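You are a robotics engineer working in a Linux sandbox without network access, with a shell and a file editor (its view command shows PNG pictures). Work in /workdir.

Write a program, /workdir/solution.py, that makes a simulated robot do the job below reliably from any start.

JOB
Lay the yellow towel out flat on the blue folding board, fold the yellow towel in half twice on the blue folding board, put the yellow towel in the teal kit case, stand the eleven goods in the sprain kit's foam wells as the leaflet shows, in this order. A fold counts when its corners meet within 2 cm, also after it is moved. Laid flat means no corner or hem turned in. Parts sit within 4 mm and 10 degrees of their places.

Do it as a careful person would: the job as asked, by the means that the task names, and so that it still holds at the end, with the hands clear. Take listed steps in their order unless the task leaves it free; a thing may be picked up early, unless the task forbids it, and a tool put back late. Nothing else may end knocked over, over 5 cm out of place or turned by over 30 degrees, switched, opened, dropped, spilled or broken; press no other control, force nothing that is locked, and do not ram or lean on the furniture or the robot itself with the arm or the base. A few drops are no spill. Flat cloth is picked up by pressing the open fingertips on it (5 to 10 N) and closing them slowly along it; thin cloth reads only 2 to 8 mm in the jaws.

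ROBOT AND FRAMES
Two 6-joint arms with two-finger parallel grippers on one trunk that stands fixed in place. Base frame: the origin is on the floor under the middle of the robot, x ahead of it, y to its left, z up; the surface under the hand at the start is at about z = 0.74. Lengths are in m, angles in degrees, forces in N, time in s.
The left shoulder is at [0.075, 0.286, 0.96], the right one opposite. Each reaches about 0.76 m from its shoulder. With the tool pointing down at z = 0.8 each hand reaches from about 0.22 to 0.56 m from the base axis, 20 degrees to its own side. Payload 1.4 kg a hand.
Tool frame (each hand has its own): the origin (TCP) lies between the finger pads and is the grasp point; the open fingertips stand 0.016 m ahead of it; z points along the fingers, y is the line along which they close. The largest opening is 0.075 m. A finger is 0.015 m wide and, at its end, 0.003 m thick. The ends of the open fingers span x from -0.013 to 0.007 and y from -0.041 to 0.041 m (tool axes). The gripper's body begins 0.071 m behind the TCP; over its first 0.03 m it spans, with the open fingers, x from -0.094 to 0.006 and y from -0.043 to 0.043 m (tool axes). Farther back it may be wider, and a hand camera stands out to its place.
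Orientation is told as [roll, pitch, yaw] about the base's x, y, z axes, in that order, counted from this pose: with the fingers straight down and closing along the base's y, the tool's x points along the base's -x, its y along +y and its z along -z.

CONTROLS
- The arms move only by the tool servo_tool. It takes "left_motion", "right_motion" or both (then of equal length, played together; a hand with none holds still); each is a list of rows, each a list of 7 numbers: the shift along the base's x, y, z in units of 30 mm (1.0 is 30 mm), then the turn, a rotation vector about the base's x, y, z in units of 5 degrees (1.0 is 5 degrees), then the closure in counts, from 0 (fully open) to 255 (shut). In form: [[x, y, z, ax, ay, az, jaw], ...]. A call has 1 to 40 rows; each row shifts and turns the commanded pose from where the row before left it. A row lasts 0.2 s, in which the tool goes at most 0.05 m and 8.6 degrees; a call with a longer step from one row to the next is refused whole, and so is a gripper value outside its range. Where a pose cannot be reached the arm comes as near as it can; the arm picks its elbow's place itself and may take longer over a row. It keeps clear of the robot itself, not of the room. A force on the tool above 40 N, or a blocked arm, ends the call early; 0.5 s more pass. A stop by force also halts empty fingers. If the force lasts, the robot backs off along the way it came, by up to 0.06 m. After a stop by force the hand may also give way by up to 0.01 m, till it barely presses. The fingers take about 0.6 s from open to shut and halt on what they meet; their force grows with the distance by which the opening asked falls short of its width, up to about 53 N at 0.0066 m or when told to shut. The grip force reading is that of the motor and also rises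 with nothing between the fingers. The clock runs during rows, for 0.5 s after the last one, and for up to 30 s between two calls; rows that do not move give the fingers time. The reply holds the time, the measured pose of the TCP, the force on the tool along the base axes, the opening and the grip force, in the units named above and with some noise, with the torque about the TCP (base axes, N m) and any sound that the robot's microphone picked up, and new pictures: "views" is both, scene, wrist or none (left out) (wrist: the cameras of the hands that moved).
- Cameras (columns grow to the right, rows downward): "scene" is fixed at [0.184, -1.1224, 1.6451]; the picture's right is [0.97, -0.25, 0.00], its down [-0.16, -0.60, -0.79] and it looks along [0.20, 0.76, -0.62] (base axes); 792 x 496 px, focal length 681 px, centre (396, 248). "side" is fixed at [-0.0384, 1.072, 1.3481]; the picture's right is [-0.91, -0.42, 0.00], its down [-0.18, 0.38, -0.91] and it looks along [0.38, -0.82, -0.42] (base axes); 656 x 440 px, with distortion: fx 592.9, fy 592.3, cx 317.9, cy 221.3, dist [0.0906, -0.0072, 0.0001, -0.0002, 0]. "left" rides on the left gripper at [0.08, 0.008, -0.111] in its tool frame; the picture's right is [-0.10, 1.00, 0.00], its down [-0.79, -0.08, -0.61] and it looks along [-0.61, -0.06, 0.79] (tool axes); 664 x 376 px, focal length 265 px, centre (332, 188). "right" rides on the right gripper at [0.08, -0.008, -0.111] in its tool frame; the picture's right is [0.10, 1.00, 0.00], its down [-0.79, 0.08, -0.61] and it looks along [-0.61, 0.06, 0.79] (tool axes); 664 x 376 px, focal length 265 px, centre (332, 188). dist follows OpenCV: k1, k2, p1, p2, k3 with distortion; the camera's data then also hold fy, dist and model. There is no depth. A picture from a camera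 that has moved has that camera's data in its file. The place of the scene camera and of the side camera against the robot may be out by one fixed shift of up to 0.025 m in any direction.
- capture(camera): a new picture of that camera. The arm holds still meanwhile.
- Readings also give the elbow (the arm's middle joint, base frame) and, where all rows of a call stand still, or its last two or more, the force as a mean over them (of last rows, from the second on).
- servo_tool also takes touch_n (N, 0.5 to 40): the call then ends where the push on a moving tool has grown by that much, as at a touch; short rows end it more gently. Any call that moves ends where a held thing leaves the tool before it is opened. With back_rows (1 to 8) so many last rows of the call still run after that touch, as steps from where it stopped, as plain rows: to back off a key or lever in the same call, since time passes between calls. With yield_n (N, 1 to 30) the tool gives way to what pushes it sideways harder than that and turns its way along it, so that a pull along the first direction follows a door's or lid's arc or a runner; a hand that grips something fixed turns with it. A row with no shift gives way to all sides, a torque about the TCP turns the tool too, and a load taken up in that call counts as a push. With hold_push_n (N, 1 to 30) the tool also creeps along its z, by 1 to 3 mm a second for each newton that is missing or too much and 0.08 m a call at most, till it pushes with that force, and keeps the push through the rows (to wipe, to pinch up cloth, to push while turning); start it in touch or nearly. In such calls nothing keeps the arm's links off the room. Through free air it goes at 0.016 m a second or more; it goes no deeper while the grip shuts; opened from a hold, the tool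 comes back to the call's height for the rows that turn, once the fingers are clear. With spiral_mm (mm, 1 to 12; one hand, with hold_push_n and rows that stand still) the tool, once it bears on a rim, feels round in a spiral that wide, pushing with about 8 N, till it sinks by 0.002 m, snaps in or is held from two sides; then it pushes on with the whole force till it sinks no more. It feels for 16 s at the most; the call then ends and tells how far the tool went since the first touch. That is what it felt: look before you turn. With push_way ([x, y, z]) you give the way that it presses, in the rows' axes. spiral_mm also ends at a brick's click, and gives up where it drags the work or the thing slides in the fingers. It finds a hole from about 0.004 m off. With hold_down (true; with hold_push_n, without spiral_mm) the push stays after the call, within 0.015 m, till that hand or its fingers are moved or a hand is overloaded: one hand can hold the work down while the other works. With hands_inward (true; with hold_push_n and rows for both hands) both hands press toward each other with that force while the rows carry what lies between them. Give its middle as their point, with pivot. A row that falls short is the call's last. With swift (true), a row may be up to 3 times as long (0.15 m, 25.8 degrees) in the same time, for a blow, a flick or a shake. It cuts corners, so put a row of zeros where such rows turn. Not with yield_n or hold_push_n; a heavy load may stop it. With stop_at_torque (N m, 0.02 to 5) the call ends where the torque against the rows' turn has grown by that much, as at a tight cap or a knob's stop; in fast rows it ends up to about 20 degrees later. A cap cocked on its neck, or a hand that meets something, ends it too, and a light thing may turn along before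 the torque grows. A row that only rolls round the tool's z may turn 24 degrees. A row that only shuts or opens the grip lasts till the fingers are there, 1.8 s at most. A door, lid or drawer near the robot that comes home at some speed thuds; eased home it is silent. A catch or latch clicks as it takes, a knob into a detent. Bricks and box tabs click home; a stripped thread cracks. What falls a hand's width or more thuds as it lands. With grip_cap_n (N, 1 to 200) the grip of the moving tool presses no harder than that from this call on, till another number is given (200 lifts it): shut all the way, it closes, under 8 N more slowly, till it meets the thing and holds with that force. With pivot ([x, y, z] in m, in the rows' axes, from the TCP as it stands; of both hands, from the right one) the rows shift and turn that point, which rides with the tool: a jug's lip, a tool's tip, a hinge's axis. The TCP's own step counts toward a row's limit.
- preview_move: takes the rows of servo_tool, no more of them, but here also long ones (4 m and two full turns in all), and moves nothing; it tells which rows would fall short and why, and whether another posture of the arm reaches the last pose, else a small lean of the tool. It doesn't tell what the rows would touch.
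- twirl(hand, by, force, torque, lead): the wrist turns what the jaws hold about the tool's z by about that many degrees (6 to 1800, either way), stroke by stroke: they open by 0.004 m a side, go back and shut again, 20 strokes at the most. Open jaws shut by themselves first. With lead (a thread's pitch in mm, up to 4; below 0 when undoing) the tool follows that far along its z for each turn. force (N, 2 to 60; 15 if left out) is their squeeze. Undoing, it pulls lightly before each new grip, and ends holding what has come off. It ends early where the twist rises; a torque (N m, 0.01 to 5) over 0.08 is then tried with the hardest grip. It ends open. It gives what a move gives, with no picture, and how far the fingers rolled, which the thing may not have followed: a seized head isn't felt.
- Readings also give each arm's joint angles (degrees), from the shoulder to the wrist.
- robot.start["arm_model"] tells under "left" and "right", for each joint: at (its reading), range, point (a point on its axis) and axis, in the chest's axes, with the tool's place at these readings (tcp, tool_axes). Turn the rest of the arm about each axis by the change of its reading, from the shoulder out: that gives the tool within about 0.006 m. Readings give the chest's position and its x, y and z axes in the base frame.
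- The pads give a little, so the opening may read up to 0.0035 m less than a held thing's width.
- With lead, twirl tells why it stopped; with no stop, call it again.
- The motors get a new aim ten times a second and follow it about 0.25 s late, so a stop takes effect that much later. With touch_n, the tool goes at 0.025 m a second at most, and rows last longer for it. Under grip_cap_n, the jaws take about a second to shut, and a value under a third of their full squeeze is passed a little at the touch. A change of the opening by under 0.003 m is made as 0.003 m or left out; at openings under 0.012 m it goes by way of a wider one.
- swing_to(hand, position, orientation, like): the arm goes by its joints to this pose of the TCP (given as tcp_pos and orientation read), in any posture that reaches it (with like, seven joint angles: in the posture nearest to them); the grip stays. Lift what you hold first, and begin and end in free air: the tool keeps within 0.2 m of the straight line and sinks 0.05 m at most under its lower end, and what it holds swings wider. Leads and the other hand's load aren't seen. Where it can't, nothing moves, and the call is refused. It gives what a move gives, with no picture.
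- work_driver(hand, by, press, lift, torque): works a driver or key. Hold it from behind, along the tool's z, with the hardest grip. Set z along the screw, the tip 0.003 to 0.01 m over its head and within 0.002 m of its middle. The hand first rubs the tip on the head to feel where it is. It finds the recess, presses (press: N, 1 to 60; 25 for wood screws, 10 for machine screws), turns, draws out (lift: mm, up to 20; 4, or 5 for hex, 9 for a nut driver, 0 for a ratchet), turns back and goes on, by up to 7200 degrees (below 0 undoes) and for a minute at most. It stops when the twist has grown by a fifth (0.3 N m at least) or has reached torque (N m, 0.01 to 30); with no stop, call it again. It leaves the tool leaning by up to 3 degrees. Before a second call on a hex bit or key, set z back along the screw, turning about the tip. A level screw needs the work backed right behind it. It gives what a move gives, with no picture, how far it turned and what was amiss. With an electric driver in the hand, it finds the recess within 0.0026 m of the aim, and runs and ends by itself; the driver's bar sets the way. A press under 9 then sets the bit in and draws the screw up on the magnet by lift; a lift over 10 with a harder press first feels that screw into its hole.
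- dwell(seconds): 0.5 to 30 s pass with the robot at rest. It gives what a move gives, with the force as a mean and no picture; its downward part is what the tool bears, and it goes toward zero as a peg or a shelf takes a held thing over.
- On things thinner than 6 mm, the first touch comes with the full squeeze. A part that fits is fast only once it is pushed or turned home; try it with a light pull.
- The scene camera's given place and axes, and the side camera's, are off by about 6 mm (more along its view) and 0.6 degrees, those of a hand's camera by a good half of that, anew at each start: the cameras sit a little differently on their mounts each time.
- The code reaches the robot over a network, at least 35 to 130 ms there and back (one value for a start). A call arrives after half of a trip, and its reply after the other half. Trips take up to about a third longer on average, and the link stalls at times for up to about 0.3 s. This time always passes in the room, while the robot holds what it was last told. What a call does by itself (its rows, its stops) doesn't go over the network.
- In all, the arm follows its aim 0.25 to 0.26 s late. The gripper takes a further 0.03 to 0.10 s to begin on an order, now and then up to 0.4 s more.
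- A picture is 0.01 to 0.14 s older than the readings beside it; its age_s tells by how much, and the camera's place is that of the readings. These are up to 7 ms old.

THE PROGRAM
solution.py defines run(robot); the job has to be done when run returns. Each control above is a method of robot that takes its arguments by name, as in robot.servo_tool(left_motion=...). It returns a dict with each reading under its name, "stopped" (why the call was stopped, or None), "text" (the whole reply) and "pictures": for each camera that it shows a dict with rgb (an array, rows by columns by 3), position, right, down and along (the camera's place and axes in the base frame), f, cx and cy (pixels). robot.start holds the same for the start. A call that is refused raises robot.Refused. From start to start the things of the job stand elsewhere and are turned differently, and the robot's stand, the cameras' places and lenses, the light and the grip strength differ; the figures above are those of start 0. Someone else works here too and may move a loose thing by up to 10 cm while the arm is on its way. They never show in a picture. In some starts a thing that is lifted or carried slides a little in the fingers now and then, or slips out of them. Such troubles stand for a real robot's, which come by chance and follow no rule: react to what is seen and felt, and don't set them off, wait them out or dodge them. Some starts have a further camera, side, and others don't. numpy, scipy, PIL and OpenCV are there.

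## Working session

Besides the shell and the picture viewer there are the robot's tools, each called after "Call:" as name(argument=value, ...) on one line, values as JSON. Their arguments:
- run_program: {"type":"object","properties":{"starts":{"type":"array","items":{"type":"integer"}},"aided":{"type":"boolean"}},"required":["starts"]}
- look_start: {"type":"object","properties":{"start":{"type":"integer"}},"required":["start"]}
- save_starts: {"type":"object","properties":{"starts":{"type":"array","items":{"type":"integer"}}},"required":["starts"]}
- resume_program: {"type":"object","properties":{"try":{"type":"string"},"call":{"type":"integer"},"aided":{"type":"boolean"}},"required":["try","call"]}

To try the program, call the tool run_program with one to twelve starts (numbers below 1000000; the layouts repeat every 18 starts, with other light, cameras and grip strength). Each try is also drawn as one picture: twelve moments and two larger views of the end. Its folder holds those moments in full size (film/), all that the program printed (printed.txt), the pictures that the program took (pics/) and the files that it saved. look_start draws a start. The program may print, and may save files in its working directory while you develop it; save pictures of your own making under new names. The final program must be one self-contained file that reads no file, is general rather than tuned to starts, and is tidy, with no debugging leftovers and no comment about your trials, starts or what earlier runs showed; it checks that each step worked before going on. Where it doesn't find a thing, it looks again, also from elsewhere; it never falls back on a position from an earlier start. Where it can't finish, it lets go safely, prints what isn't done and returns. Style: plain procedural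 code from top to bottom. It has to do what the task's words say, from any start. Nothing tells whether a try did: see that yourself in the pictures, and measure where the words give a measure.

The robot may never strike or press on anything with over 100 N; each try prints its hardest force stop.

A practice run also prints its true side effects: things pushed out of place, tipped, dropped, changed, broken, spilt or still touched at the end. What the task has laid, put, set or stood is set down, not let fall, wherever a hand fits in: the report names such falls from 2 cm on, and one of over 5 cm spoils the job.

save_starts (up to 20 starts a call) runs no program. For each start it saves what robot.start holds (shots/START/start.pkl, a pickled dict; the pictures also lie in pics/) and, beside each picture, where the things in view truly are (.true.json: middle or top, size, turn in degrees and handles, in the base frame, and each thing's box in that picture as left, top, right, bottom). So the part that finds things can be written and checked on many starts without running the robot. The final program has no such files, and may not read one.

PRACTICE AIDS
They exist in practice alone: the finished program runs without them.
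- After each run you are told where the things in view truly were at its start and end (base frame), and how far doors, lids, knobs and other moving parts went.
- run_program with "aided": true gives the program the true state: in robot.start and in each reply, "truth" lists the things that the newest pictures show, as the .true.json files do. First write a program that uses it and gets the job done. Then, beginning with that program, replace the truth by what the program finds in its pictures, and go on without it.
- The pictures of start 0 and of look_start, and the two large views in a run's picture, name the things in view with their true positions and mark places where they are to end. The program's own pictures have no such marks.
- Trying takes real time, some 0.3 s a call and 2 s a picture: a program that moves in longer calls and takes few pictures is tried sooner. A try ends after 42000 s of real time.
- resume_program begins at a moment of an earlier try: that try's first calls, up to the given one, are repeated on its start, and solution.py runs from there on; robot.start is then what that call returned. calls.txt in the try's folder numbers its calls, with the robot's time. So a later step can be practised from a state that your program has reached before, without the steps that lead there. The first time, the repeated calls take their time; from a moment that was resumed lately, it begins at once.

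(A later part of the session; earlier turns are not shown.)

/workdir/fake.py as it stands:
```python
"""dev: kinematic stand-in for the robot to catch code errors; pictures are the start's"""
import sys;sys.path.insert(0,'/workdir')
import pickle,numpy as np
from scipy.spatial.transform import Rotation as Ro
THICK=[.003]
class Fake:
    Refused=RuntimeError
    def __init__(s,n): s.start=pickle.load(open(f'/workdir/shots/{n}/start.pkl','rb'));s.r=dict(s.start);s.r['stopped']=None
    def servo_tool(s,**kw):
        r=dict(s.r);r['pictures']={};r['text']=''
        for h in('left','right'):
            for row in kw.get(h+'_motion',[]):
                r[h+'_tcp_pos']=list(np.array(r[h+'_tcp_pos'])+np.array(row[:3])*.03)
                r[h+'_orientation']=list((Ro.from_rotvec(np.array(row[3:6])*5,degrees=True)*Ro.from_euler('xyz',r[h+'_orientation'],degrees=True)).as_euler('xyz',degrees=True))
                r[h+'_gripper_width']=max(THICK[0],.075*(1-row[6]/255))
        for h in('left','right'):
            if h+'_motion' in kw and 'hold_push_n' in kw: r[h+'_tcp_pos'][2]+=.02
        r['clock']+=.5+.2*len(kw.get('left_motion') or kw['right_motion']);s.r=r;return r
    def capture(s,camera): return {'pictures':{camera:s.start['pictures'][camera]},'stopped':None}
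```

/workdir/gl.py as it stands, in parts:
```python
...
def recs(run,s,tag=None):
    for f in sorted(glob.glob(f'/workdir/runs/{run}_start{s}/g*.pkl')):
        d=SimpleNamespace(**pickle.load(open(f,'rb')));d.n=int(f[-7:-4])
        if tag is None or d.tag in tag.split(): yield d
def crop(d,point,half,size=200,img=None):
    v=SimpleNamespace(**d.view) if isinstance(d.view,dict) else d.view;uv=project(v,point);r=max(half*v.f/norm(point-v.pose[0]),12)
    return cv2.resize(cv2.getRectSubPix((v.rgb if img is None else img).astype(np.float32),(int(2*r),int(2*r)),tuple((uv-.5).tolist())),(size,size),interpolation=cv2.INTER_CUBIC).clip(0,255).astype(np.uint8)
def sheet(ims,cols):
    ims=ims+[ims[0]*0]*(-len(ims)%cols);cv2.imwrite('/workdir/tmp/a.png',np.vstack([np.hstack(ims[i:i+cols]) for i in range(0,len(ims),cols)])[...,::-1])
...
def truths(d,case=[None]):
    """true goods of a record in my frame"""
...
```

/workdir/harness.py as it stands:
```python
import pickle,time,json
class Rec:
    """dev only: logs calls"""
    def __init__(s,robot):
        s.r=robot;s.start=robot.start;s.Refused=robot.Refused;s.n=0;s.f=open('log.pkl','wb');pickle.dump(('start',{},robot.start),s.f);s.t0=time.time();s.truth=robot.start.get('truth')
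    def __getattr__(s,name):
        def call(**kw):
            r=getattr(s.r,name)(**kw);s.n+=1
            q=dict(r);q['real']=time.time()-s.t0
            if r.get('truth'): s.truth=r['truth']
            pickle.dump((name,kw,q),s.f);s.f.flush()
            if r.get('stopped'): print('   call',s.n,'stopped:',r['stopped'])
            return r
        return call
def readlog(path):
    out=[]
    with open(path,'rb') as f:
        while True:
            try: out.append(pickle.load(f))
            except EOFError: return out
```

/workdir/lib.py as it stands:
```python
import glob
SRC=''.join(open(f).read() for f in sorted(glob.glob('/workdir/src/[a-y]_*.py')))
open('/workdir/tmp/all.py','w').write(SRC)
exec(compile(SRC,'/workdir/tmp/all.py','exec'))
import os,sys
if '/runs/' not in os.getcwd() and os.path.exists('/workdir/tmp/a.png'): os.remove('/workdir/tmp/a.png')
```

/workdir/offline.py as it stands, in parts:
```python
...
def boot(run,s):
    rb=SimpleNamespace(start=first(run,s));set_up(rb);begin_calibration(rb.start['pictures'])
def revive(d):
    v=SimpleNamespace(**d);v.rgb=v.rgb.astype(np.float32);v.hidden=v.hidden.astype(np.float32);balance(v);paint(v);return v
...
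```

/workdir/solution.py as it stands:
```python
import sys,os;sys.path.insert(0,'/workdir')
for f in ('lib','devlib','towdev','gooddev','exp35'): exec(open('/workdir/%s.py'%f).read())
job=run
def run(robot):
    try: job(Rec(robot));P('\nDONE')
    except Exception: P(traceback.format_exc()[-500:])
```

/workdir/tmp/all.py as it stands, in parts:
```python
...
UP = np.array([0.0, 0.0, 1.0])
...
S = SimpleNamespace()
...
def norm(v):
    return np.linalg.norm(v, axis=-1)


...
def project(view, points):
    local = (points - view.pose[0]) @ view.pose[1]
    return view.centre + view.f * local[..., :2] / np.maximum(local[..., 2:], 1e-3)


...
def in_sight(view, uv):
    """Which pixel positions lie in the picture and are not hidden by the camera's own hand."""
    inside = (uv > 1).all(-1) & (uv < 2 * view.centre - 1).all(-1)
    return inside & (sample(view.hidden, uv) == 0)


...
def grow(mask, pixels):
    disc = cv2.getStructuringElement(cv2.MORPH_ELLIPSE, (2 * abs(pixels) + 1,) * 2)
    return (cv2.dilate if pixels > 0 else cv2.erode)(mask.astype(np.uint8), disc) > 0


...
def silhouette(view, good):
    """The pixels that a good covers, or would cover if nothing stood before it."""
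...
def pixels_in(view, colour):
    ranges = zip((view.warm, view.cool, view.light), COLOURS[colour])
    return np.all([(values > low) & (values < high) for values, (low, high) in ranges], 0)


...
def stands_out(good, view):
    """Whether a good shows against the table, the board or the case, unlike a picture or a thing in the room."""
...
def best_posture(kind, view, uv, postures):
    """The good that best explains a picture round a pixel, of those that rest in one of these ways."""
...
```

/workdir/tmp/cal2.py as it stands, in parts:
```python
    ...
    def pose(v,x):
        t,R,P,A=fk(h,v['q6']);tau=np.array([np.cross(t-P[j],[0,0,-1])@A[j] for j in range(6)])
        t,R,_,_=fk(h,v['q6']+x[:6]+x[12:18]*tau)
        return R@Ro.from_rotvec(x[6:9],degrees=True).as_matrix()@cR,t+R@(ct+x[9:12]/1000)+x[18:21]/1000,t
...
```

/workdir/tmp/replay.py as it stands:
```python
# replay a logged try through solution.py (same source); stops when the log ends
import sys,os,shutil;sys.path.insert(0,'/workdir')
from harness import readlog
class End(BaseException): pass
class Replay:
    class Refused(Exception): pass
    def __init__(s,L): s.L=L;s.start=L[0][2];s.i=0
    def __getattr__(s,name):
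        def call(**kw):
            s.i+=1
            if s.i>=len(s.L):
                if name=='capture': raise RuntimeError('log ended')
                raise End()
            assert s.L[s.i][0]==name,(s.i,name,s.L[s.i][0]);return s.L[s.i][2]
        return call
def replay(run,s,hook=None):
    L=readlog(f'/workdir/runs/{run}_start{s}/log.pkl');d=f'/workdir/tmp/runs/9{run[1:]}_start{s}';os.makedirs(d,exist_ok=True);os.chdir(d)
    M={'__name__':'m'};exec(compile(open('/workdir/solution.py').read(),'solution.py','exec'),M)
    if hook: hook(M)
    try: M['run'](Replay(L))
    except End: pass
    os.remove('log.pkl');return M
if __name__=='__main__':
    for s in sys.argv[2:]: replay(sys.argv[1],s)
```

```bash
cd /workdir; cat offline.py devlib.py; cat tmp/ex4.py; echo; uniq runs/035_start693/dev.txt; echo; uniq runs/035_start715/dev.txt
```

```text
import sys;sys.path.insert(0,'/workdir')
exec(open('/workdir/lib.py').read())
from harness import *
import fake,glob
np.set_printoptions(precision=3,suppress=True,linewidth=220)
def first(run,s):
    with open(f'/workdir/runs/{run}_start{s}/log.pkl','rb') as f: return pickle.load(f)[2]
def boot(run,s):
    rb=SimpleNamespace(start=first(run,s));set_up(rb);begin_calibration(rb.start['pictures'])
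def revive(d):
    v=SimpleNamespace(**d);v.rgb=v.rgb.astype(np.float32);v.hidden=v.hidden.astype(np.float32);balance(v);paint(v);return v
def load(run,s,m):
    d=pickle.load(open(f'/workdir/runs/{run}_start{s}/s%02d.pkl'%m,'rb'));S.x=d['x'];S.size=d['size']
    for h in HANDS: S.q[h]=joints_for(h,rest_pose(h))
    d['views']=[revive(v) for v in d['views']];d['extra']=[revive(v) for v in d['extra']];d['shape']=towel_shape(d['views'],d['layers']);return SimpleNamespace(**d)
def first(run,s):
    import os
    f=f'/workdir/runs/{run}_start{s}/log.pkl'
    if not os.path.exists(f): return pickle.load(open(f'/workdir/shots/{s%18}/start.pkl','rb'))
    with open(f,'rb') as f: return pickle.load(f)[2]
import sys,os,pickle,traceback
from harness import *
np.set_printoptions(precision=3,suppress=True,linewidth=220)
F=open('dev.txt','w') if '/runs/' in os.getcwd() else sys.stdout
def P(*a): print(*a,file=F,flush=True)
def start_no(): return int(os.getcwd().split('start')[-1].split('_')[0])
def true_towel():
    T=[t for t in (S.robot.truth or []) if 'towel' in t['name']]
    return T[0] if T else None
def map_image(shape,marks=(),T=None,title=''):
    g=level_grid(from_frame(S.x[CASE],BAY_MIDDLE) if 'bay' in title else S.x[BOARD],.23,.0015)[::-1,::-1];im=np.zeros(g.shape[:2]+(3,),np.float32)
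    for v in shape.views[::-1]:
        uv=project(v,at_height(g,BOARD_Z+.002));m=in_sight(v,uv);im[m]=sample(v.rgb,uv)[m]
    im=np.ascontiguousarray(im.astype(np.uint8));px=lambda p:tuple(np.round((g[0,0]-np.asarray(p)[:2])[::-1]/.0015).astype(int).tolist())
    for p,c in zip(shape.outline[::2],shape.clear[::2]): cv2.circle(im,px(p),0,(0,255,0) if c else (255,0,255))
    for p in marks: cv2.drawMarker(im,px(p),(255,255,255),0,9)
    if T:
        for k,p in enumerate(T['own_corners']): cv2.circle(im,px(p),4,(255,0,0));cv2.putText(im,'%d:%d'%(k,p[2]*1000-746),tuple(np.array(px(p))+5),0,.35,(255,255,255))
    cv2.putText(im,title,(3,12),0,.42,(255,80,80));return im
NOTE=[0]
def note(tag,shape=None,marks=()):
    T=true_towel();NOTE[0]+=1
    P(tag,'call',S.robot.n,'t',S.reply['clock'],'real %d'%(time.time()-S.robot.t0),'open',[opening(h) for h in HANDS],'spread %.2f views %s clear %.2f'%(shape.spread,[int(v.located) for v in shape.views],shape.clear.mean()) if shape else '',T and (T['lies_open'],T['own_corners']))
    if shape is not None: cv2.imwrite('m%02d.png'%NOTE[0],map_image(shape,marks,T,'%d %s %s'%(start_no(),tag,T and T['lies_open']))[...,::-1])
def snapshot(path=None):
    d={k:v for k,v in S.__dict__.items() if k!='robot'};d['_truth']=S.robot.truth;d['_n']=S.robot.n
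    d['reply']={k:v for k,v in d['reply'].items() if k not in('pictures','arm_model')}
    pickle.dump(d,open(path or 'snap%03d.pkl'%S.robot.n,'wb'));P('snapshot',S.robot.n)
def restore(robot,path):
    S.__dict__.clear();d=pickle.load(open('/workdir/runs/'+path,'rb'));S.robot=robot;robot.truth=d.pop('_truth');robot.n=d.pop('_n');S.__dict__.update(d)
def run_no(): return int(os.path.basename(os.getcwd()).split('_')[0])
def shot(cam,tag):
    p=S.robot.capture(camera=cam)['pictures'][cam];NOTE[0]+=1;im=np.ascontiguousarray(p['rgb'][...,::-1])
    if cam in HANDS: im=im[68:,178:486]
    cv2.putText(im,'%d %s %s'%(run_no(),cam,tag),(3,12),0,.42,(80,80,255));cv2.imwrite('m%02d.png'%NOTE[0],im)
def corners_true(): return np.array(true_towel()['own_corners'])
def report(tag,hands):
    S.robot.capture(camera='scene')
    P('  ',tag,[(h,np.sort((norm(corners_true()-tip_of(h))*1000).round())[:2],opening(h)) for h in hands])
def gaps(tag,shape):
    C=corners_true();D=norm(C[:,None]-C)*1000
    r=cv2.minAreaRect(shape.outline.astype(np.float32))
    P('GAPS',tag,np.sort(D[np.triu_indices(4,1)]).round(),'xy',np.sort(norm((C[:,None]-C)[...,:2])[np.triu_indices(4,1)]*1000).round()[[1,5]],((C-[0,0,.746])*1000).round().astype(int).tolist(),'rect',np.round(r[1],4),'sides',sides_of(four_corners(shape)))
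def resume(robot,snap,n=None):
    restore(robot,snap);take_readings(robot.start)
    if n: robot.n=n
    for h in HANDS:
        S.aim[h]=forward(h,S.q[h]);S.doubt[h][:,0,0]+=(2*DEG)**2;S.jaw[h]=OPEN if opening(h)>.07 else opening(h) if opening(h)>.012 else 0
def wide(cam,tag):
    p=S.robot.capture(camera=cam)['pictures'][cam];NOTE[0]+=1;im=np.ascontiguousarray(p['rgb'][...,::-1])
    im=im[100:300,232:432] if cam in HANDS else im
    im=cv2.resize(im,(308,308),interpolation=cv2.INTER_CUBIC)
    cv2.putText(im,'%d %s %s'%(run_no(),cam,tag),(3,12),0,.42,(80,80,255));cv2.imwrite('m%02d.png'%NOTE[0],im)
def watch(cam,point,half,tag):
    v=make_view(cam,S.robot.capture(camera=cam)['pictures'][cam]);NOTE[0]+=1
    uv=project(v,np.asarray(point,float));r=max(half*v.f/norm(point-v.pose[0]),12)
    im=cv2.resize(cv2.getRectSubPix(v.rgb,(int(2*r),int(2*r)),tuple(uv.tolist())),(308,308),interpolation=cv2.INTER_CUBIC).clip(0,255).astype(np.uint8)[...,::-1].copy()
    cv2.putText(im,'%d %s %s'%(run_no(),cam,tag),(3,12),0,.42,(80,80,255));cv2.imwrite('m%02d.png'%NOTE[0],im)
def full(cam,tag):
    p=S.robot.capture(camera=cam)['pictures'][cam];NOTE[0]+=1;im=cv2.resize(np.ascontiguousarray(p['rgb'][:300,150:514,::-1]),(308,308),interpolation=cv2.INTER_AREA)
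    cv2.putText(im,'%d %s %s'%(run_no(),cam,tag),(3,12),0,.42,(80,80,255));cv2.imwrite('m%02d.png'%NOTE[0],im)
"""usage: ex4.py SRCDIR GAIN COUNT run:start ... : detection from scratch on recorded pictures"""
import sys,glob,pickle;sys.path.insert(0,'/workdir')
src,gain,count=sys.argv[1],float(sys.argv[2]),int(sys.argv[3])
exec(''.join(open(f).read() for f in sorted(glob.glob(src+'/[a-y]_*.py'))))
import re
code=open('/workdir/gl.py').read();exec(code[code.index('def recs'):])
def first(run,s):
    with open(f'/workdir/runs/{run}_start{s}/log.pkl','rb') as f: return pickle.load(f)[2]
def boost(rgb,g): return np.clip(rgb.astype(np.float32)*g,0,255)
def remake(d,g):
    v=SimpleNamespace(**d);v.rgb=boost(v.rgb,g);v.hidden=v.hidden.astype(np.float32)
    if 'balance' in globals(): balance(v)
    else:
        t=table_colour(v);w=S.white[v.camera];v.shade=(cv2.GaussianBlur(v.rgb,(0,0),.7)+2)/(w*(np.clip(t[1]/w[1],.7,1.4) if t is not None else 1)).astype(np.float32)
    paint(v);return v
def boot(run,s,g):
    st=first(run,s)
    for p in st['pictures'].values(): p['rgb']=boost(p['rgb'],g)
    set_up(SimpleNamespace(start=st));return begin_calibration(st['pictures'])
if __name__=='__main__':
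  for a in sys.argv[4:]:
    run,s=a.split(':');views=boot(run,s,gain);T={k:[0,0,[],[]] for k in GOODS};false=[];n=0
    for d in recs(run,s,'look_from_above take'):
        if not d.view['located'] or d.target is not None: continue
        n+=1
        if n>count: break
        v=remake(d.view,gain);S.x=d.x;S.q['right']=joints_for('right',d.tool);S.goods=[];tr=truths(d);S.goods=[t for t in tr if outside_box(to_frame(S.x[CASE],t.foot),CASE_HALF)<0]
        for t in S.goods: t.well=0
        S.goods=tr;clear=[t for t in tr if not hasattr(t,'well') and t.tilt<5 and norm(t.centre-v.pose[0])<.45 and agreement(t,v)[0]>.85]
        S.goods=[t for t in tr if hasattr(t,'well')];see_goods(v);new=[g for g in S.goods if g.well is None]
        for t in clear:
            m=[g for g in new if g.kind==t.kind and norm(middle_of(g)-t.centre)<.012];T[t.kind][1]+=1
            if m: T[t.kind][0]+=1;T[t.kind][2].append(m[0].match);T[t.kind][3].append(norm((middle_of(m[0])-t.centre)[:2])*1000)
        false+=[(d.n,g.kind) for g in new if tr and not any(g.kind==t.kind and norm(middle_of(g)-t.centre)<.02 for t in tr)]
    print(a,''.join(str(int(v.located)) for v in views),' '.join('%s %d/%d m%.2f e%.1f'%(k[:3],t[0],t[1],np.median(t[2] or 0),np.median(t[3] or 0)) for k,t in T.items()),'false',false,flush=True)

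s1+7 s2+4 
0ban t-29 c0.9 g3 #7 see [-2,-3,0]0/0 w41 |11 [0,0,0]12/13 |11 [-1,-1,0]1/2 in =>  ok  [0,0,0]0/0 t42 r1 
1ban t-27 c0.7 g7 #22 see [-1,-1,0]0/0 w41 |11 [-1,0,0]11/12 |11 [-1,-1,0]2/3 in {#38 [("the arm can't take that pose from this posture", '0.0')]} =>  ok  [1,0,0]0/0 t74 r2 
2jar t-19 c0.3 g11 #40 see [1,0,0]0/0 w38 |11 [0,0,0]11/11 |11 [-1,1,2]7/3 in =>  ok  [-1,2,0]0/0 t103 r2 
3can t-35 c1.3 g15 #55 see [-1,-2,0]0/0 w34 |10 [-1,0,1]11/11 |11 [-2,0,1]2/2 in {#68 [("the arm can't take that pose from this posture", '0.0')]} =>  ok  [-1,1,0]0/0 t134 r3 
4rol t-22 c0.6 g19 #70 see [0,1,0]0/0 w39 |10 [0,1,1]11/11 |10 [0,0,0]1/3 in =>  ok  [0,1,0]0/0 t166 r3 
5rol t-22 c0.6 g23 #85 see [-1,0,0]0/0 w41 |11 [-1,0,0]11/12 |10 [-1,2,1]2/3 in {#98 [("the arm can't take that pose from this posture", '0.0')]} =>  ok  [0,1,0]0/0 t201 r4 
6box t-45 c2.5 g27 #100 H[-6,-7,0] G[-2,-5,1] G[-4,-5,0] G[-3,-5,0] MISSED(the fingers did not close on the good) NEW28 box [718,-350] [-5,-3,0]0/0 m0.73 
6box* t-50 c1.7 g29 #112 see [-2,-1,0]0/0 w21 |00 [0,-1,-3]1/1 NEW31 box [419,-356] [4,1,-7]90/0 m0.92 GONE31 vial [527,-397] [2,0,0]0/0 GONE31 box [388,-349] [-1,-1,0]0/0 NEW32 vial [527,-396] [3,0,0]0/0 m0.56 
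6box* t40 c1.2 g33 #126 GONE33 vial [527,-396] [3,0,0]0/0 see [-4,4,-7]90/0 w21 |00 [3,-1,-2]2/91 NEW35 box [368,-371] [1,-4,0]90/90 m0.90 NEW35 vial [526,-401] [1,-4,0]0/0 m0.79 GONE35 box [390,-348] [3,0,7]0/90 
6box* t-54 c1.3 g36 #138 see [0,1,0]90/90 w21 |00 [-2,-2,-2]0/179 
6box t-22 c0.5 g39 #150 see [1,0,0]0/180 w21 |11 [1,0,-1]12/168 |11 [1,0,-1]0/179 in H[1,1,7] =>  ok +1 [1,-1,0]0/180 t367 r7 
7via t-19 c0.3 g44 #168 see [1,0,0]0/0 w15 |11 [1,2,-1]15/16 |11 [0,-1,0]4/3 in =>  ok  [0,0,0]0/0 t411 r8 
8via t-12 c0.3 g48 #187 see [0,-1,0]0/0 w15 |11 [0,1,-1]15/16 |10 [0,-1,0]4/3 in =>  ok  [0,-1,0]0/0 t445 r9 
9via t-35 c1.3 g52 #203 H[1,3,10] MISSED(the fingers did not close on the good) NEW53 vial [655,-126] [-1,1,0]0/0 m0.61 
9via t-37 c1.7 g54 #212 see [-2,-1,0]0/0 w15 |10 [-2,0,0]15/15 |10 [-1,1,1]3/2 in =>  ok  [-1,1,0]0/0 t507 r11 
10via* t-54 c1.2 g58 #227 H[2,4,9] MISSED(there is no room for the fingers) 
10via* t-57 c1.4 g59 #229 H[2,0,4] G[-1,0,-5] G[0,3,6] G[1,0,3] see [-3,-2,0]0/0 w15 {#237 [('the arm is stretched', '0.01')]} {#238 [('the arm is stretched', '0.03')]} |00 [-2,-5,-1]1/0 
10via t-17 c0.5 g62 #246 see ? w15 |10 ? |00 [-2,-1,0]14/14 
DONE

s1+9 s2+0 s3+1 s4+0 s5+0 s6+0 s7+1 
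0ban t-35 c1.2 g8 #17 see [-4,-1,0]0/0 w41 |11 [1,1,-1]12/12 |11 [-1,-1,-1]1/2 in =>  ok  [0,0,0]0/0 t62 r1 
1ban t-32 c1.1 g12 #35 see [-2,-1,0]0/0 w41 |11 [0,1,-1]12/12 |11 [0,-1,0]1/2 in =>  ok  [0,-1,0]0/0 t95 r2 
2jar t-27 c0.6 g16 #53 see [-1,1,0]0/0 w38 |11 [-3,-1,2]13/11 |11 [-2,1,1]6/6 in =>  ok  [0,2,0]0/0 t126 r3 
3can t-29 c0.9 g20 #68 see [1,0,0]0/0 w34 |11 [-2,-1,1]11/9 |11 [-2,0,2]2/1 in =>  ok  [-1,2,0]0/0 t158 r3 
4rol t-25 c0.7 g24 #83 see [-2,-1,0]0/0 w41 |10 [0,1,0]13/13 |10 [0,0,0]1/3 in =>  ok  [1,1,0]0/0 t188 r4 
5rol t-19 c0.6 g28 #98 see [0,0,0]0/0 w39 |11 [-1,0,1]12/12 |11 [0,-1,1]1/3 in =>  ok  [1,-1,0]0/0 t215 r4 
6via* t-37 c0.5 g32 #113 see [-2,2,0]0/0 w15 |10 [-2,0,1]0/1 
6box* t-67 c6.9 g35 #125 H[4,-2,12] G[4,-1,10] G[4,-1,11] see [1,0,0]0/0 w39 GOT 1  NEW36 box [770,-396] [-5,-2,0]0/0 m0.79  MISSED(again) 
6box* t-67 c6.7 g37 #138 H[3,-2,10] MISSED(there is no room for the fingers) 
6box* t-65 c7.5 g38 #141 H[5,0,11] MISSED(there is no room for the fingers) 
6box* t-67 c8.3 g39 #143 H[-2,-1,-2] G[-2,1,-3] see [2,0,0]0/0 w39 GOT 3  NEW40 box [773,-393] [-4,-3,0]0/0 m0.80  MISSED(again) 
6box* t-67 c6.8 g41 #154 H[3,-1,14] H[9,1,30] MISSED(there is no room for the fingers) H[1,1,0] NEW43 box [773,-393] [-4,-2,0]0/0 m0.84 MISSED(a good seems out of reach) 
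6box* t-67 c6.9 g44 #162 H[3,-2,12] H[-1,0,-18] G[-2,1,-8] G[0,0,3] see [-17,3,0]0/0 w0 MISSED(the fingers did not close on the good) NEW46 box [773,-419] [-5,-2,0]0/0 m0.80 
6box* t-67 c7.1 g47 #176 H[4,-2,12] MISSED(there is no room for the fingers) 
6box* t-67 c8.3 g48 #179 H[-1,1,-9] MISSED(there is no room for the fingers) NEW49 box [771,-414] [-6,3,0]0/0 m0.80 MISSED(a good seems out of reach) 
6box* t-67 c7.0 g50 #184 H[4,-2,13] H[-4,1,-23] G[-5,0,-9] G[-5,1,-9] G[-4,1,-9] G[-2,0,0] see [-11,2,0]0/0 w0 MISSED(the fingers did not close on the good) NEW52 box [789,-436] [-5,3,0]0/0 m0.77 NEW53 box [789,-440] [-4,-2,0]0/0 m0.81 MISSED(a good seems out of reach) H[3,-3,-2] NEW54 box [792,-438] [-2,1,0]0/0 m0.84 MISSED(a good seems out of reach) NEW55 box [794,-437] [0,2,0]0/0 m0.85 MISSED(a good seems out of reach) NEW56 box [793,-438] [-1,1,0]0/0 m0.84 MISSED(a good seems out of reach) NEW57 box [791,-438] [-3,1,0]0/0 m0.80 MISSED(a good seems out of reach) NEW58 box [792,-437] [-1,2,0]0/0 m0.81 MISSED(a good seems out of reach) NEW59 box [790,-439] [-4,0,0]0/0 m0.83 MISSED(a good seems out of reach) NEW60 box [789,-436] [-5,3,0]0/0 m0.84 MISSED(a good seems out of reach) 
DONE
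```

```bash
cd /workdir; cat > tmp/r1.py <<'E'
exec(open('/workdir/gl.py').read())
R=list(recs('035',787))
for d in R[:6]+R[-2:]:
    v=SimpleNamespace(**d.view) if isinstance(d.view,dict) else d.view
    print(d.n,d.tag,d.case_seen,getattr(v,'located',None),[(g.kind,g.foot[:2].round(3).tolist()) for g in d.goods] if d.n in(3,86) else len(d.goods))
d=R[0]
for t in d.T: print(t['name'],np.round(t.get('centre',[0]),3),t.get('tilt'))
ims=[cv2.resize((SimpleNamespace(**d.view) if isinstance(d.view,dict) else d.view).rgb.astype(np.uint8),(664,376)) for d in R[:6]]
sheet(ims,2)
E
python3 tmp/r1.py
```

```text
1 look_from_above True True 0
2 look_from_above True True 6
3 look_from_above True True [('bandage', [0.336, -0.3]), ('bandage', [0.427, -0.357]), ('jar', [0.295, -0.362]), ('vial', [0.412, -0.427]), ('vial', [0.478, -0.298]), ('vial', [0.55, -0.252]), ('vial', [0.641, -0.323])]
4 look_from_above False True 9
5 look_from_above True True 9
6 look_from_above True True 9
85 look_from_above False True 10
86 look_from_above True True [('bandage', [0.335, -0.297]), ('bandage', [0.427, -0.357]), ('jar', [0.294, -0.361]), ('vial', [0.412, -0.427]), ('vial', [0.479, -0.299]), ('vial', [0.55, -0.252]), ('vial', [0.641, -0.324]), ('can', [0.561, -0.353]), ('box', [0.774, -0.393]), ('roll', [0.421, -0.269])]
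yellow towel [0.4   0.268 0.766] None
blue folding board [0] None
teal kit case [0] None
teal kit case [ 0.443 -0.098  0.752] 0
beige crepe bandage [ 0.428 -0.355  0.765] 0
beige crepe bandage [ 0.336 -0.297  0.765] 0
blue spray can [ 0.56  -0.351  0.785] 0
green balm jar [ 0.295 -0.361  0.76 ] 0
white strapping roll [ 0.42  -0.268  0.752] 0
white strapping roll [ 0.518 -0.463  0.752] 0
red plaster box [ 0.773 -0.393  0.767] 0
pink saline vial [ 0.548 -0.252  0.766] 0
pink saline vial [ 0.411 -0.426  0.766] 0
pink saline vial [ 0.64  -0.323  0.766] 0
pink saline vial [ 0.476 -0.298  0.766] 0
```

View /workdir/tmp/a.png

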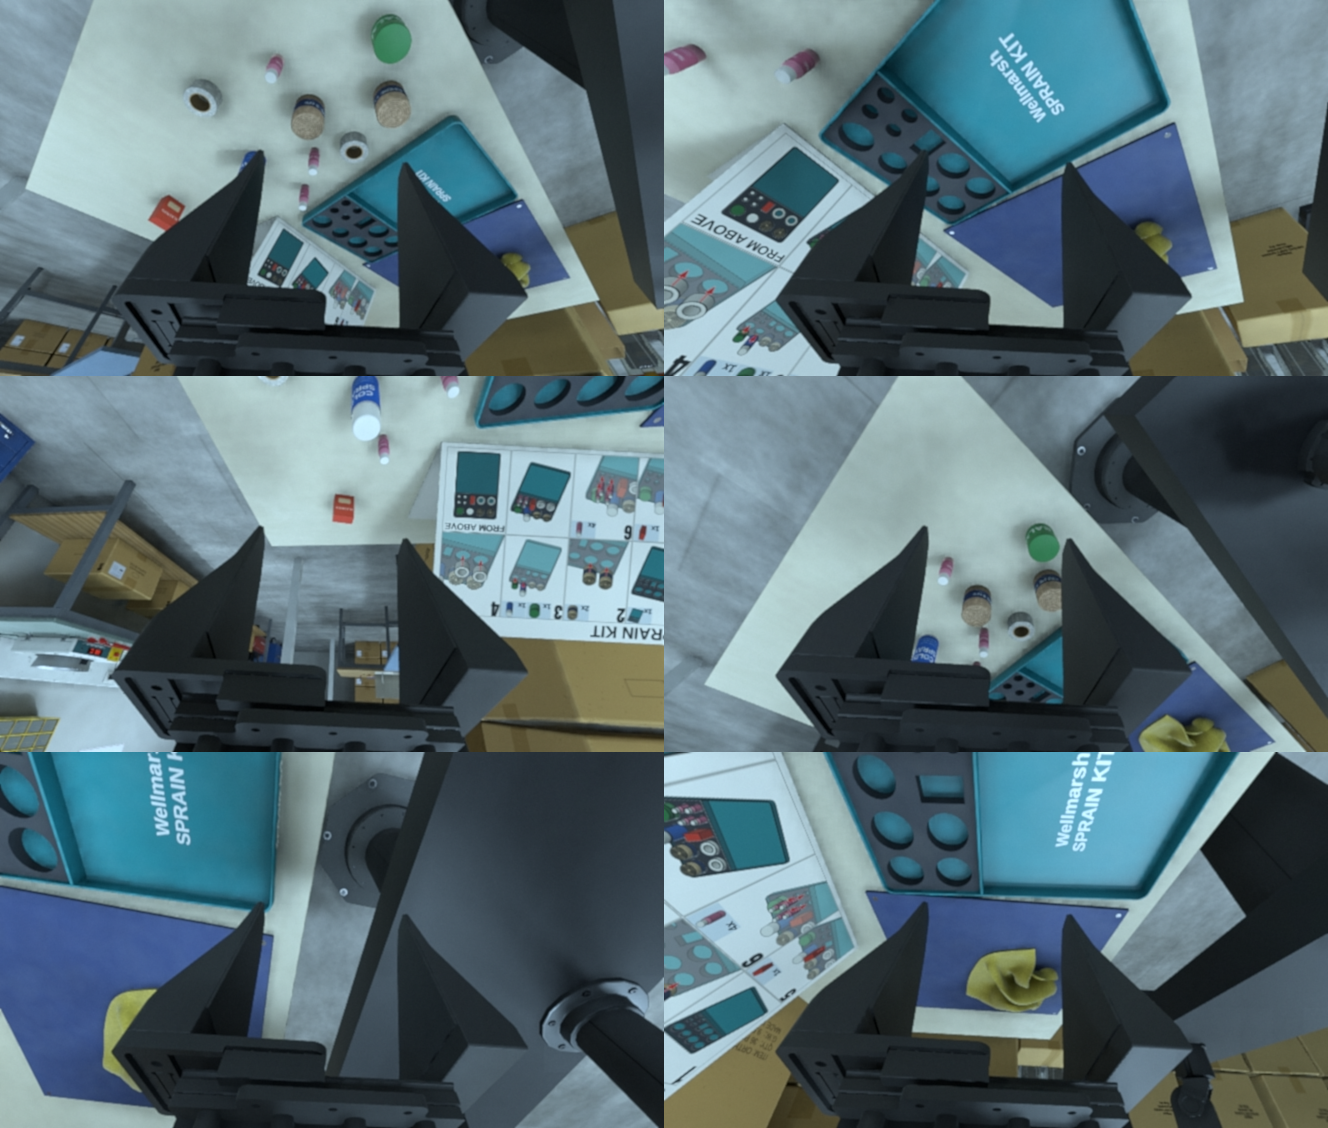

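```bash
cd /workdir; cat lib.py; cat > tmp/r2.py <<'E'
exec(open('/workdir/gl.py').read())
boot('035',787)
R=list(recs('035',787))
ims=[]
for d in R:
    v=revive(d.view);S.x=d.x;S.goods=[];tr=truths(d)
    rolls=[t for t in tr if t.kind=='roll']
    for t in rolls:
        uv=project(v,t.centre)
        if in_sight(v,uv[None])[0] and norm(t.centre-v.pose[0])<.5:
            own=pixels_in(v,'brown')&~v.yellow&(v.hidden==0)
            sil=silhouette(v,t)
            n=(own&sil).sum()
            t.well=None
            seen=best_posture('roll',v,project(v,t.foot+.025*UP),[0])
            print(d.n,t.foot[:2],'dist %.2f'%norm(t.centre-v.pose[0]),'brown px',n,'after open',(grow(own,-1)&sil).sum(),'match %.2f shown %.2f'%(seen.match,seen.shown),stands_out(seen,v))
            if len(ims)<24: ims+= [crop(d,t.centre,.035),crop(d,t.centre,.035,img=np.dstack([own*255,pixels_in(v,'white')*255,pixels_in(v,'grey')*255]))]
            if d.n==1:
                p=project(v,t.foot+.025*UP).astype(int)
                for k in ('warm','cool','light'): print(k);print(getattr(v,k)[p[1]-9:p[1]+10:2,p[0]-9:p[0]+10:2].round(2))
sheet(ims,6)
E
python3 tmp/r2.py
```

```text
import glob
SRC=''.join(open(f).read() for f in sorted(glob.glob('/workdir/src/[a-y]_*.py')))
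open('/workdir/tmp/all.py','w').write(SRC)
exec(compile(SRC,'/workdir/tmp/all.py','exec'))
import os,sys
if '/runs/' not in os.getcwd() and os.path.exists('/workdir/tmp/a.png'): os.remove('/workdir/tmp/a.png')
1 [ 0.421 -0.27 ] dist 0.41 brown px 32 after open 0 match 0.82 shown 1.00 True
warm
[[-0.01 -0.01  0.    0.    0.01  0.01 -0.   -0.01 -0.01 -0.01]
 [-0.01  0.01  0.02  0.04  0.04  0.05  0.04  0.02  0.   -0.01]
 [ 0.    0.04  0.06  0.07  0.05  0.06  0.08  0.07  0.04  0.  ]
 [ 0.03  0.08  0.12  0.1   0.08  0.1   0.14  0.14  0.08  0.02]
 [ 0.05  0.12  0.18  0.16  0.16  0.17  0.18  0.17  0.1   0.04]
 [ 0.05  0.12  0.18  0.18  0.2   0.19  0.19  0.16  0.1   0.03]
 [ 0.04  0.09  0.15  0.17  0.18  0.19  0.18  0.11  0.07  0.01]
 [ 0.01  0.04  0.07  0.08  0.1   0.09  0.08  0.06  0.03 -0.  ]
 [-0.01  0.    0.02  0.03  0.03  0.04  0.03  0.01 -0.   -0.01]
 [-0.01 -0.01 -0.01 -0.    0.    0.   -0.01 -0.01 -0.01 -0.01]]
cool
[[ 0.06  0.06  0.06  0.06  0.06  0.06  0.06  0.06  0.06  0.05]
 [ 0.07  0.06  0.04  0.03  0.01  0.01  0.02  0.04  0.06  0.07]
 [ 0.06  0.02 -0.03 -0.04 -0.06 -0.06 -0.08 -0.04  0.02  0.06]
 [ 0.03 -0.05 -0.19 -0.16 -0.14 -0.16 -0.22 -0.21 -0.04  0.04]
 [ 0.   -0.15 -0.29 -0.28 -0.26 -0.25 -0.25 -0.28 -0.11  0.02]
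 [-0.01 -0.18 -0.28 -0.28 -0.28 -0.27 -0.27 -0.29 -0.1   0.03]
 [ 0.02 -0.07 -0.22 -0.26 -0.27 -0.27 -0.27 -0.17 -0.03  0.05]
 [ 0.05  0.01 -0.04 -0.09 -0.1  -0.1  -0.07 -0.02  0.03  0.06]
 [ 0.05  0.05  0.04  0.03  0.02  0.02  0.03  0.05  0.05  0.05]
 [ 0.02  0.04  0.05  0.05  0.05  0.05  0.05  0.05  0.03  0.02]]
light
[[0.69 0.8  0.86 0.87 0.86 0.86 0.86 0.84 0.84 0.76]
 [0.81 0.85 0.84 0.77 0.69 0.69 0.75 0.81 0.86 0.84]
 [0.83 0.75 0.55 0.4  0.36 0.35 0.4  0.55 0.78 0.86]
 [0.76 0.48 0.24 0.2  0.22 0.21 0.2  0.26 0.57 0.84]
 [0.68 0.3  0.18 0.18 0.18 0.18 0.19 0.2  0.43 0.79]
 [0.68 0.3  0.2  0.19 0.19 0.19 0.19 0.21 0.44 0.78]
 [0.77 0.46 0.24 0.2  0.19 0.19 0.21 0.33 0.62 0.8 ]
 [0.84 0.74 0.53 0.36 0.31 0.33 0.47 0.69 0.83 0.82]
 [0.84 0.85 0.84 0.78 0.75 0.77 0.83 0.87 0.87 0.82]
 [0.84 0.84 0.87 0.88 0.89 0.89 0.85 0.82 0.8  0.75]]
1 [ 0.519 -0.464] dist 0.41 brown px 44 after open 0 match 0.82 shown 1.00 True
warm
[[ 0.03  0.07  0.1   0.1   0.08  0.05  0.04  0.02 -0.   -0.  ]
 [ 0.08  0.14  0.18  0.16  0.11  0.07  0.06  0.06  0.03 -0.  ]
 [ 0.11  0.18  0.19  0.18  0.13  0.09  0.06  0.06  0.06  0.02]
 [ 0.1   0.17  0.19  0.19  0.17  0.14  0.11  0.06  0.07  0.04]
 [ 0.08  0.15  0.18  0.18  0.18  0.18  0.16  0.14  0.12  0.07]
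 [ 0.05  0.11  0.17  0.19  0.18  0.19  0.18  0.19  0.17  0.12]
 [ 0.01  0.06  0.11  0.17  0.18  0.19  0.18  0.18  0.18  0.14]
 [-0.01  0.02  0.06  0.09  0.13  0.17  0.17  0.19  0.16  0.11]
 [-0.   -0.    0.02  0.03  0.06  0.09  0.1   0.11  0.09  0.06]
 [-0.   -0.01 -0.01 -0.    0.02  0.03  0.03  0.04  0.03  0.01]]
cool
[[ 0.03 -0.04 -0.09 -0.1  -0.05 -0.01  0.02  0.04  0.06  0.06]
 [-0.04 -0.19 -0.29 -0.27 -0.15 -0.08 -0.05 -0.02  0.03  0.06]
 [-0.11 -0.3  -0.27 -0.27 -0.23 -0.11 -0.08 -0.09 -0.02  0.03]
 [-0.11 -0.3  -0.28 -0.26 -0.26 -0.23 -0.15 -0.11 -0.07 -0.  ]
 [-0.04 -0.24 -0.28 -0.28 -0.26 -0.28 -0.28 -0.2  -0.17 -0.06]
 [ 0.   -0.12 -0.28 -0.28 -0.27 -0.27 -0.3  -0.29 -0.3  -0.17]
 [ 0.04 -0.02 -0.16 -0.27 -0.27 -0.25 -0.28 -0.28 -0.32 -0.22]
 [ 0.06  0.04 -0.01 -0.1  -0.2  -0.26 -0.28 -0.29 -0.31 -0.13]
 [ 0.04  0.05  0.04  0.02 -0.02 -0.08 -0.12 -0.11 -0.08 -0.01]
 [ 0.01  0.03  0.05  0.05  0.04  0.03  0.02  0.02  0.03  0.05]]
light
[[0.83 0.68 0.53 0.46 0.55 0.68 0.78 0.85 0.88 0.84]
 [0.67 0.38 0.26 0.23 0.29 0.39 0.47 0.67 0.83 0.85]
 [0.51 0.26 0.24 0.23 0.23 0.27 0.3  0.38 0.63 0.83]
 [0.49 0.26 0.24 0.23 0.22 0.21 0.23 0.27 0.38 0.69]
 [0.62 0.29 0.25 0.24 0.22 0.21 0.2  0.2  0.23 0.47]
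 [0.8  0.42 0.26 0.25 0.24 0.22 0.2  0.19 0.19 0.32]
 [0.89 0.67 0.36 0.25 0.24 0.23 0.22 0.21 0.2  0.3 ]
 [0.92 0.89 0.69 0.43 0.28 0.24 0.23 0.21 0.23 0.43]
 [0.95 0.94 0.91 0.83 0.66 0.49 0.41 0.4  0.52 0.75]
 [0.94 0.93 0.95 0.98 0.98 0.92 0.84 0.84 0.9  0.93]]
4 [ 0.421 -0.27 ] dist 0.45 brown px 26 after open 0 match 0.86 shown 1.00 True
17 [ 0.421 -0.269] dist 0.38 brown px 64 after open 21 match 0.68 shown 1.00 True
18 [ 0.518 -0.465] dist 0.41 brown px 39 after open 0 match 0.71 shown 1.00 True
19 [ 0.42  -0.269] dist 0.43 brown px 57 after open 21 match 0.85 shown 1.00 True
21 [ 0.42  -0.269] dist 0.41 brown px 86 after open 12 match 0.86 shown 1.00 True
47 [ 0.42 -0.27] dist 0.41 brown px 46 after open 2 match 0.82 shown 1.00 True
47 [ 0.518 -0.465] dist 0.45 brown px 32 after open 0 match 0.85 shown 1.00 True
48 [ 0.518 -0.465] dist 0.43 brown px 44 after open 0 match 0.71 shown 1.00 True
49 [ 0.42  -0.269] dist 0.44 brown px 13 after open 0 match 0.76 shown 0.59 True
51 [ 0.42 -0.27] dist 0.42 brown px 32 after open 0 match 0.84 shown 1.00 True
51 [ 0.518 -0.465] dist 0.41 brown px 42 after open 0 match 0.77 shown 0.90 True
54 [ 0.42 -0.27] dist 0.47 brown px 67 after open 21 match 0.86 shown 1.00 True
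```

```bash
cd /workdir; tail -30 runs/035_start693/calls.txt | cut -c1-220; ls runs/035_start693/pics | tail -14; cat > tmp/r3.py <<'E'
exec(open('/workdir/gl.py').read())
R=list(recs('035',693))
for d in R[-7:]:
    v=SimpleNamespace(**d.view)
    print(d.n,d.tag,d.case_seen,v.located,d.x[CASE],[np.round(t['centre'],3) for t in d.T if t['name']=='teal kit case' and 'centre' in t],d.call)
import os
fs=sorted(glob.glob('/workdir/runs/035_start693/pics/*right.png'))[-6:]
sheet([cv2.imread(f)[...,::-1] for f in fs],2);print(fs)
E
python3 tmp/r3.py
```

```text
245 554.0 s servo_tool
246 554.1 s capture
247 560.4 s servo_tool
248 560.5 s capture
249 562.6 s servo_tool
250 564.2 s servo_tool
251 566.2 s servo_tool
252 569.7 s servo_tool
253 569.8 s capture
254 572.4 s servo_tool
255 575.1 s servo_tool
256 575.2 s capture
257 575.4 s capture
258 577.7 s servo_tool
259 577.8 s capture
260 578.1 s capture
261 580.3 s servo_tool
262 580.5 s capture
263 580.6 s capture
264 583.0 s servo_tool
265 583.2 s capture
266 583.4 s capture
267 590.3 s servo_tool
268 590.4 s capture
269 593.0 s servo_tool
270 594.3 s servo_tool
271 597.0 s servo_tool
272 599.0 s servo_tool
273 599.1 s capture
274 603.0 s servo_tool
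305_scene.json
305_scene.png
307_right.json
307_right.png
308_scene.json
308_scene.png
310_right.json
310_right.png
311_scene.json
311_scene.png
313_right.json
313_right.png
318_right.json
318_right.png
59 take False True [ 0.426 -0.08   0.011] [array([ 0.426, -0.08 ,  0.752])] 231
60 look_in_hand False False [ 0.426 -0.08   0.011] [array([ 0.426, -0.08 ,  0.752])] 241
61 set_down False True [ 0.419 -0.084  0.011] [array([ 0.426, -0.08 ,  0.752])] 246
62 take False True [ 0.412 -0.107 -0.063] [array([ 0.426, -0.08 ,  0.752])] 248
63 look_in_hand False True [ 0.412 -0.107 -0.063] [array([ 0.426, -0.08 ,  0.752])] 253
64 look_in_hand False False [ 0.426 -0.08   0.017] [array([ 0.426, -0.08 ,  0.752])] 268
65 set_down False False [ 0.426 -0.08   0.017] [array([ 0.426, -0.08 ,  0.752])] 273
['/workdir/runs/035_start693/pics/301_right.png', '/workdir/runs/035_start693/pics/304_right.png', '/workdir/runs/035_start693/pics/307_right.png', '/workdir/runs/035_start693/pics/310_right.png', '/workdir/runs/035_start693/pics/313_right.png', '/workdir/runs/035_start693/pics/318_right.png']
```

View /workdir/tmp/a.png

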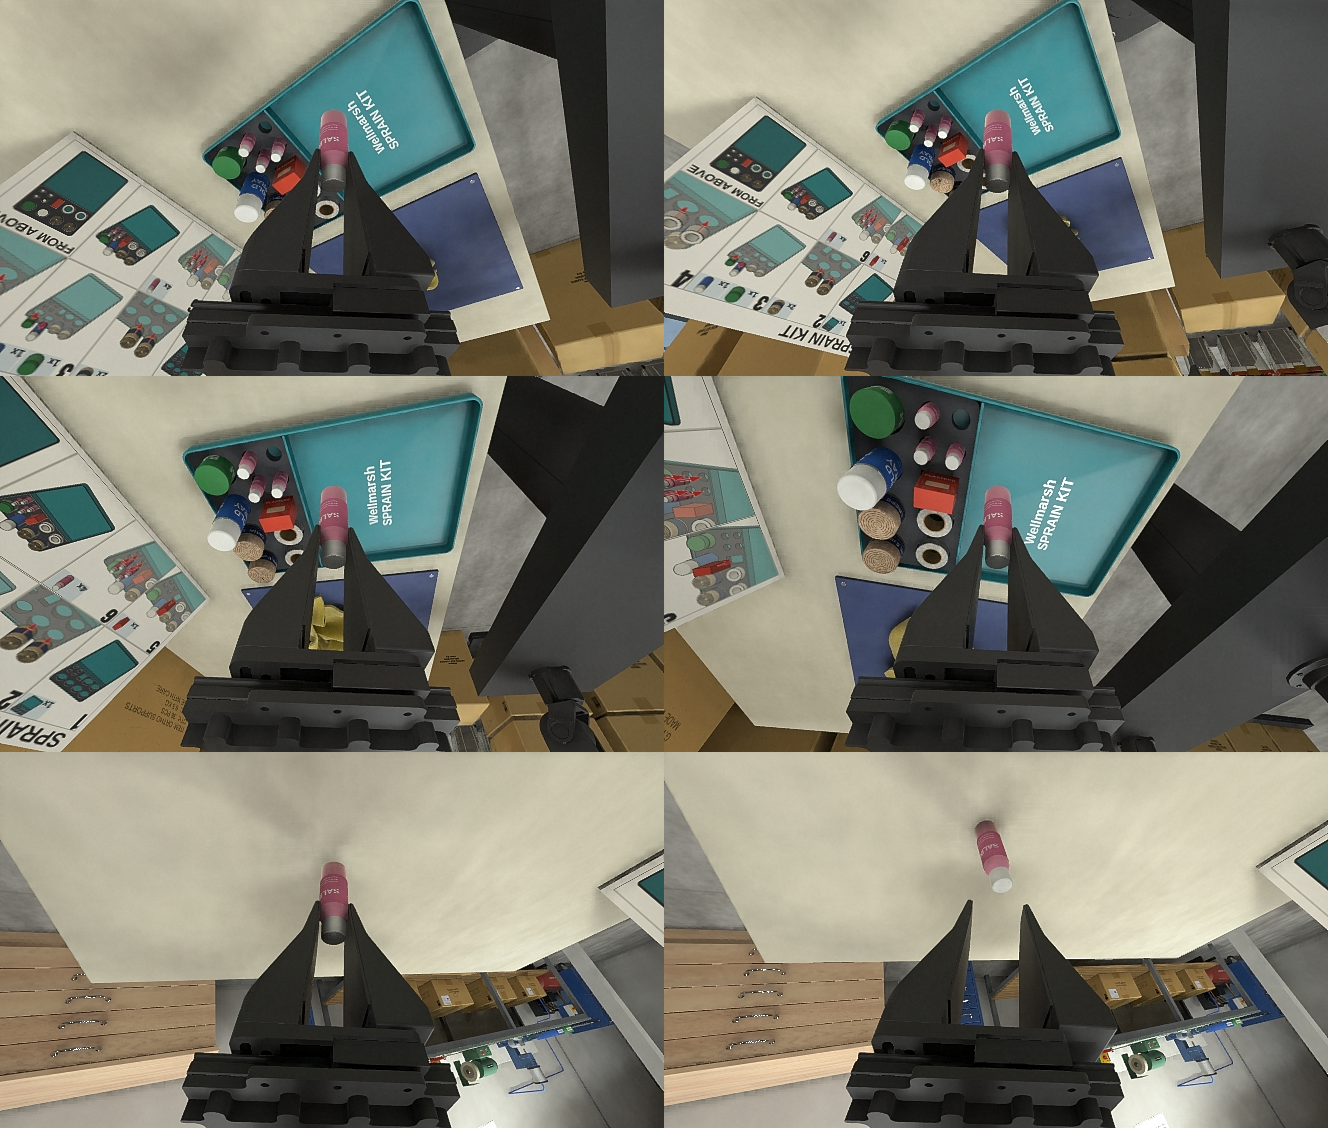

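```bash
cd /workdir; cat harness.py replay.py; cat runs/035_start693/pics/301_right.json; ls -la runs/035_start693/log.pkl
```

```text
import pickle,time,json
class Rec:
    """dev only: logs calls"""
    def __init__(s,robot):
        s.r=robot;s.start=robot.start;s.Refused=robot.Refused;s.n=0;s.f=open('log.pkl','wb');pickle.dump(('start',{},robot.start),s.f);s.t0=time.time();s.truth=robot.start.get('truth')
    def __getattr__(s,name):
        def call(**kw):
            r=getattr(s.r,name)(**kw);s.n+=1
            q=dict(r);q['real']=time.time()-s.t0
            if r.get('truth'): s.truth=r['truth']
            pickle.dump((name,kw,q),s.f);s.f.flush()
            if r.get('stopped'): print('   call',s.n,'stopped:',r['stopped'])
            return r
        return call
def readlog(path):
    out=[]
    with open(path,'rb') as f:
        while True:
            try: out.append(pickle.load(f))
            except EOFError: return out
"""dev: replay the pictures of a clean run (pics/*.png + json) through the calibration"""
import sys;sys.path.insert(0,'/workdir')
exec(open('/workdir/lib.py').read())
import pickle,json,glob
np.set_printoptions(precision=3,suppress=True,linewidth=220)
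def boot(s):
    rb=SimpleNamespace(start=pickle.load(open(f'/workdir/shots/{s}/start.pkl','rb')));set_up(rb);begin_calibration(rb.start['pictures']);S.reply=dict(S.reply)
    S.missed,S.failed,S.looked_from,S.handled=[],[],[],True
def pics(r,s): return sorted(f for f in glob.glob(f'/workdir/runs/{r}_start{s}/pics/*.png') if '/000_' not in f)
def view_of(f,width=.0699):
    cam=f.split('_')[-1][:-4];p=json.load(open(f[:-3]+'json'));p['rgb']=cv2.imread(f)[...,::-1]
    if cam in HANDS: S.reply[cam+'_gripper_width']=width
    v=make_view(cam,p)
    if cam in HANDS: S.q[cam]=v.q
    locate(v)
    if cam in HANDS: S.slack[cam]=v.slack[:6]
    return v
def mm(v): return (np.asarray(v)*1000).round().astype(int).tolist()
{"position": [0.317, -0.2516, 1.0909], "right": [-0.8141, 0.5806, 0.0047], "down": [0.4455, 0.6193, 0.6466], "along": [0.3725, 0.5285, -0.7628], "f": 265.3, "cx": 332.0, "cy": 188.0, "age_s": 0.033}-rw-r--r-- 1 agent agent 61866015 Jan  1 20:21 runs/035_start693/log.pkl
```

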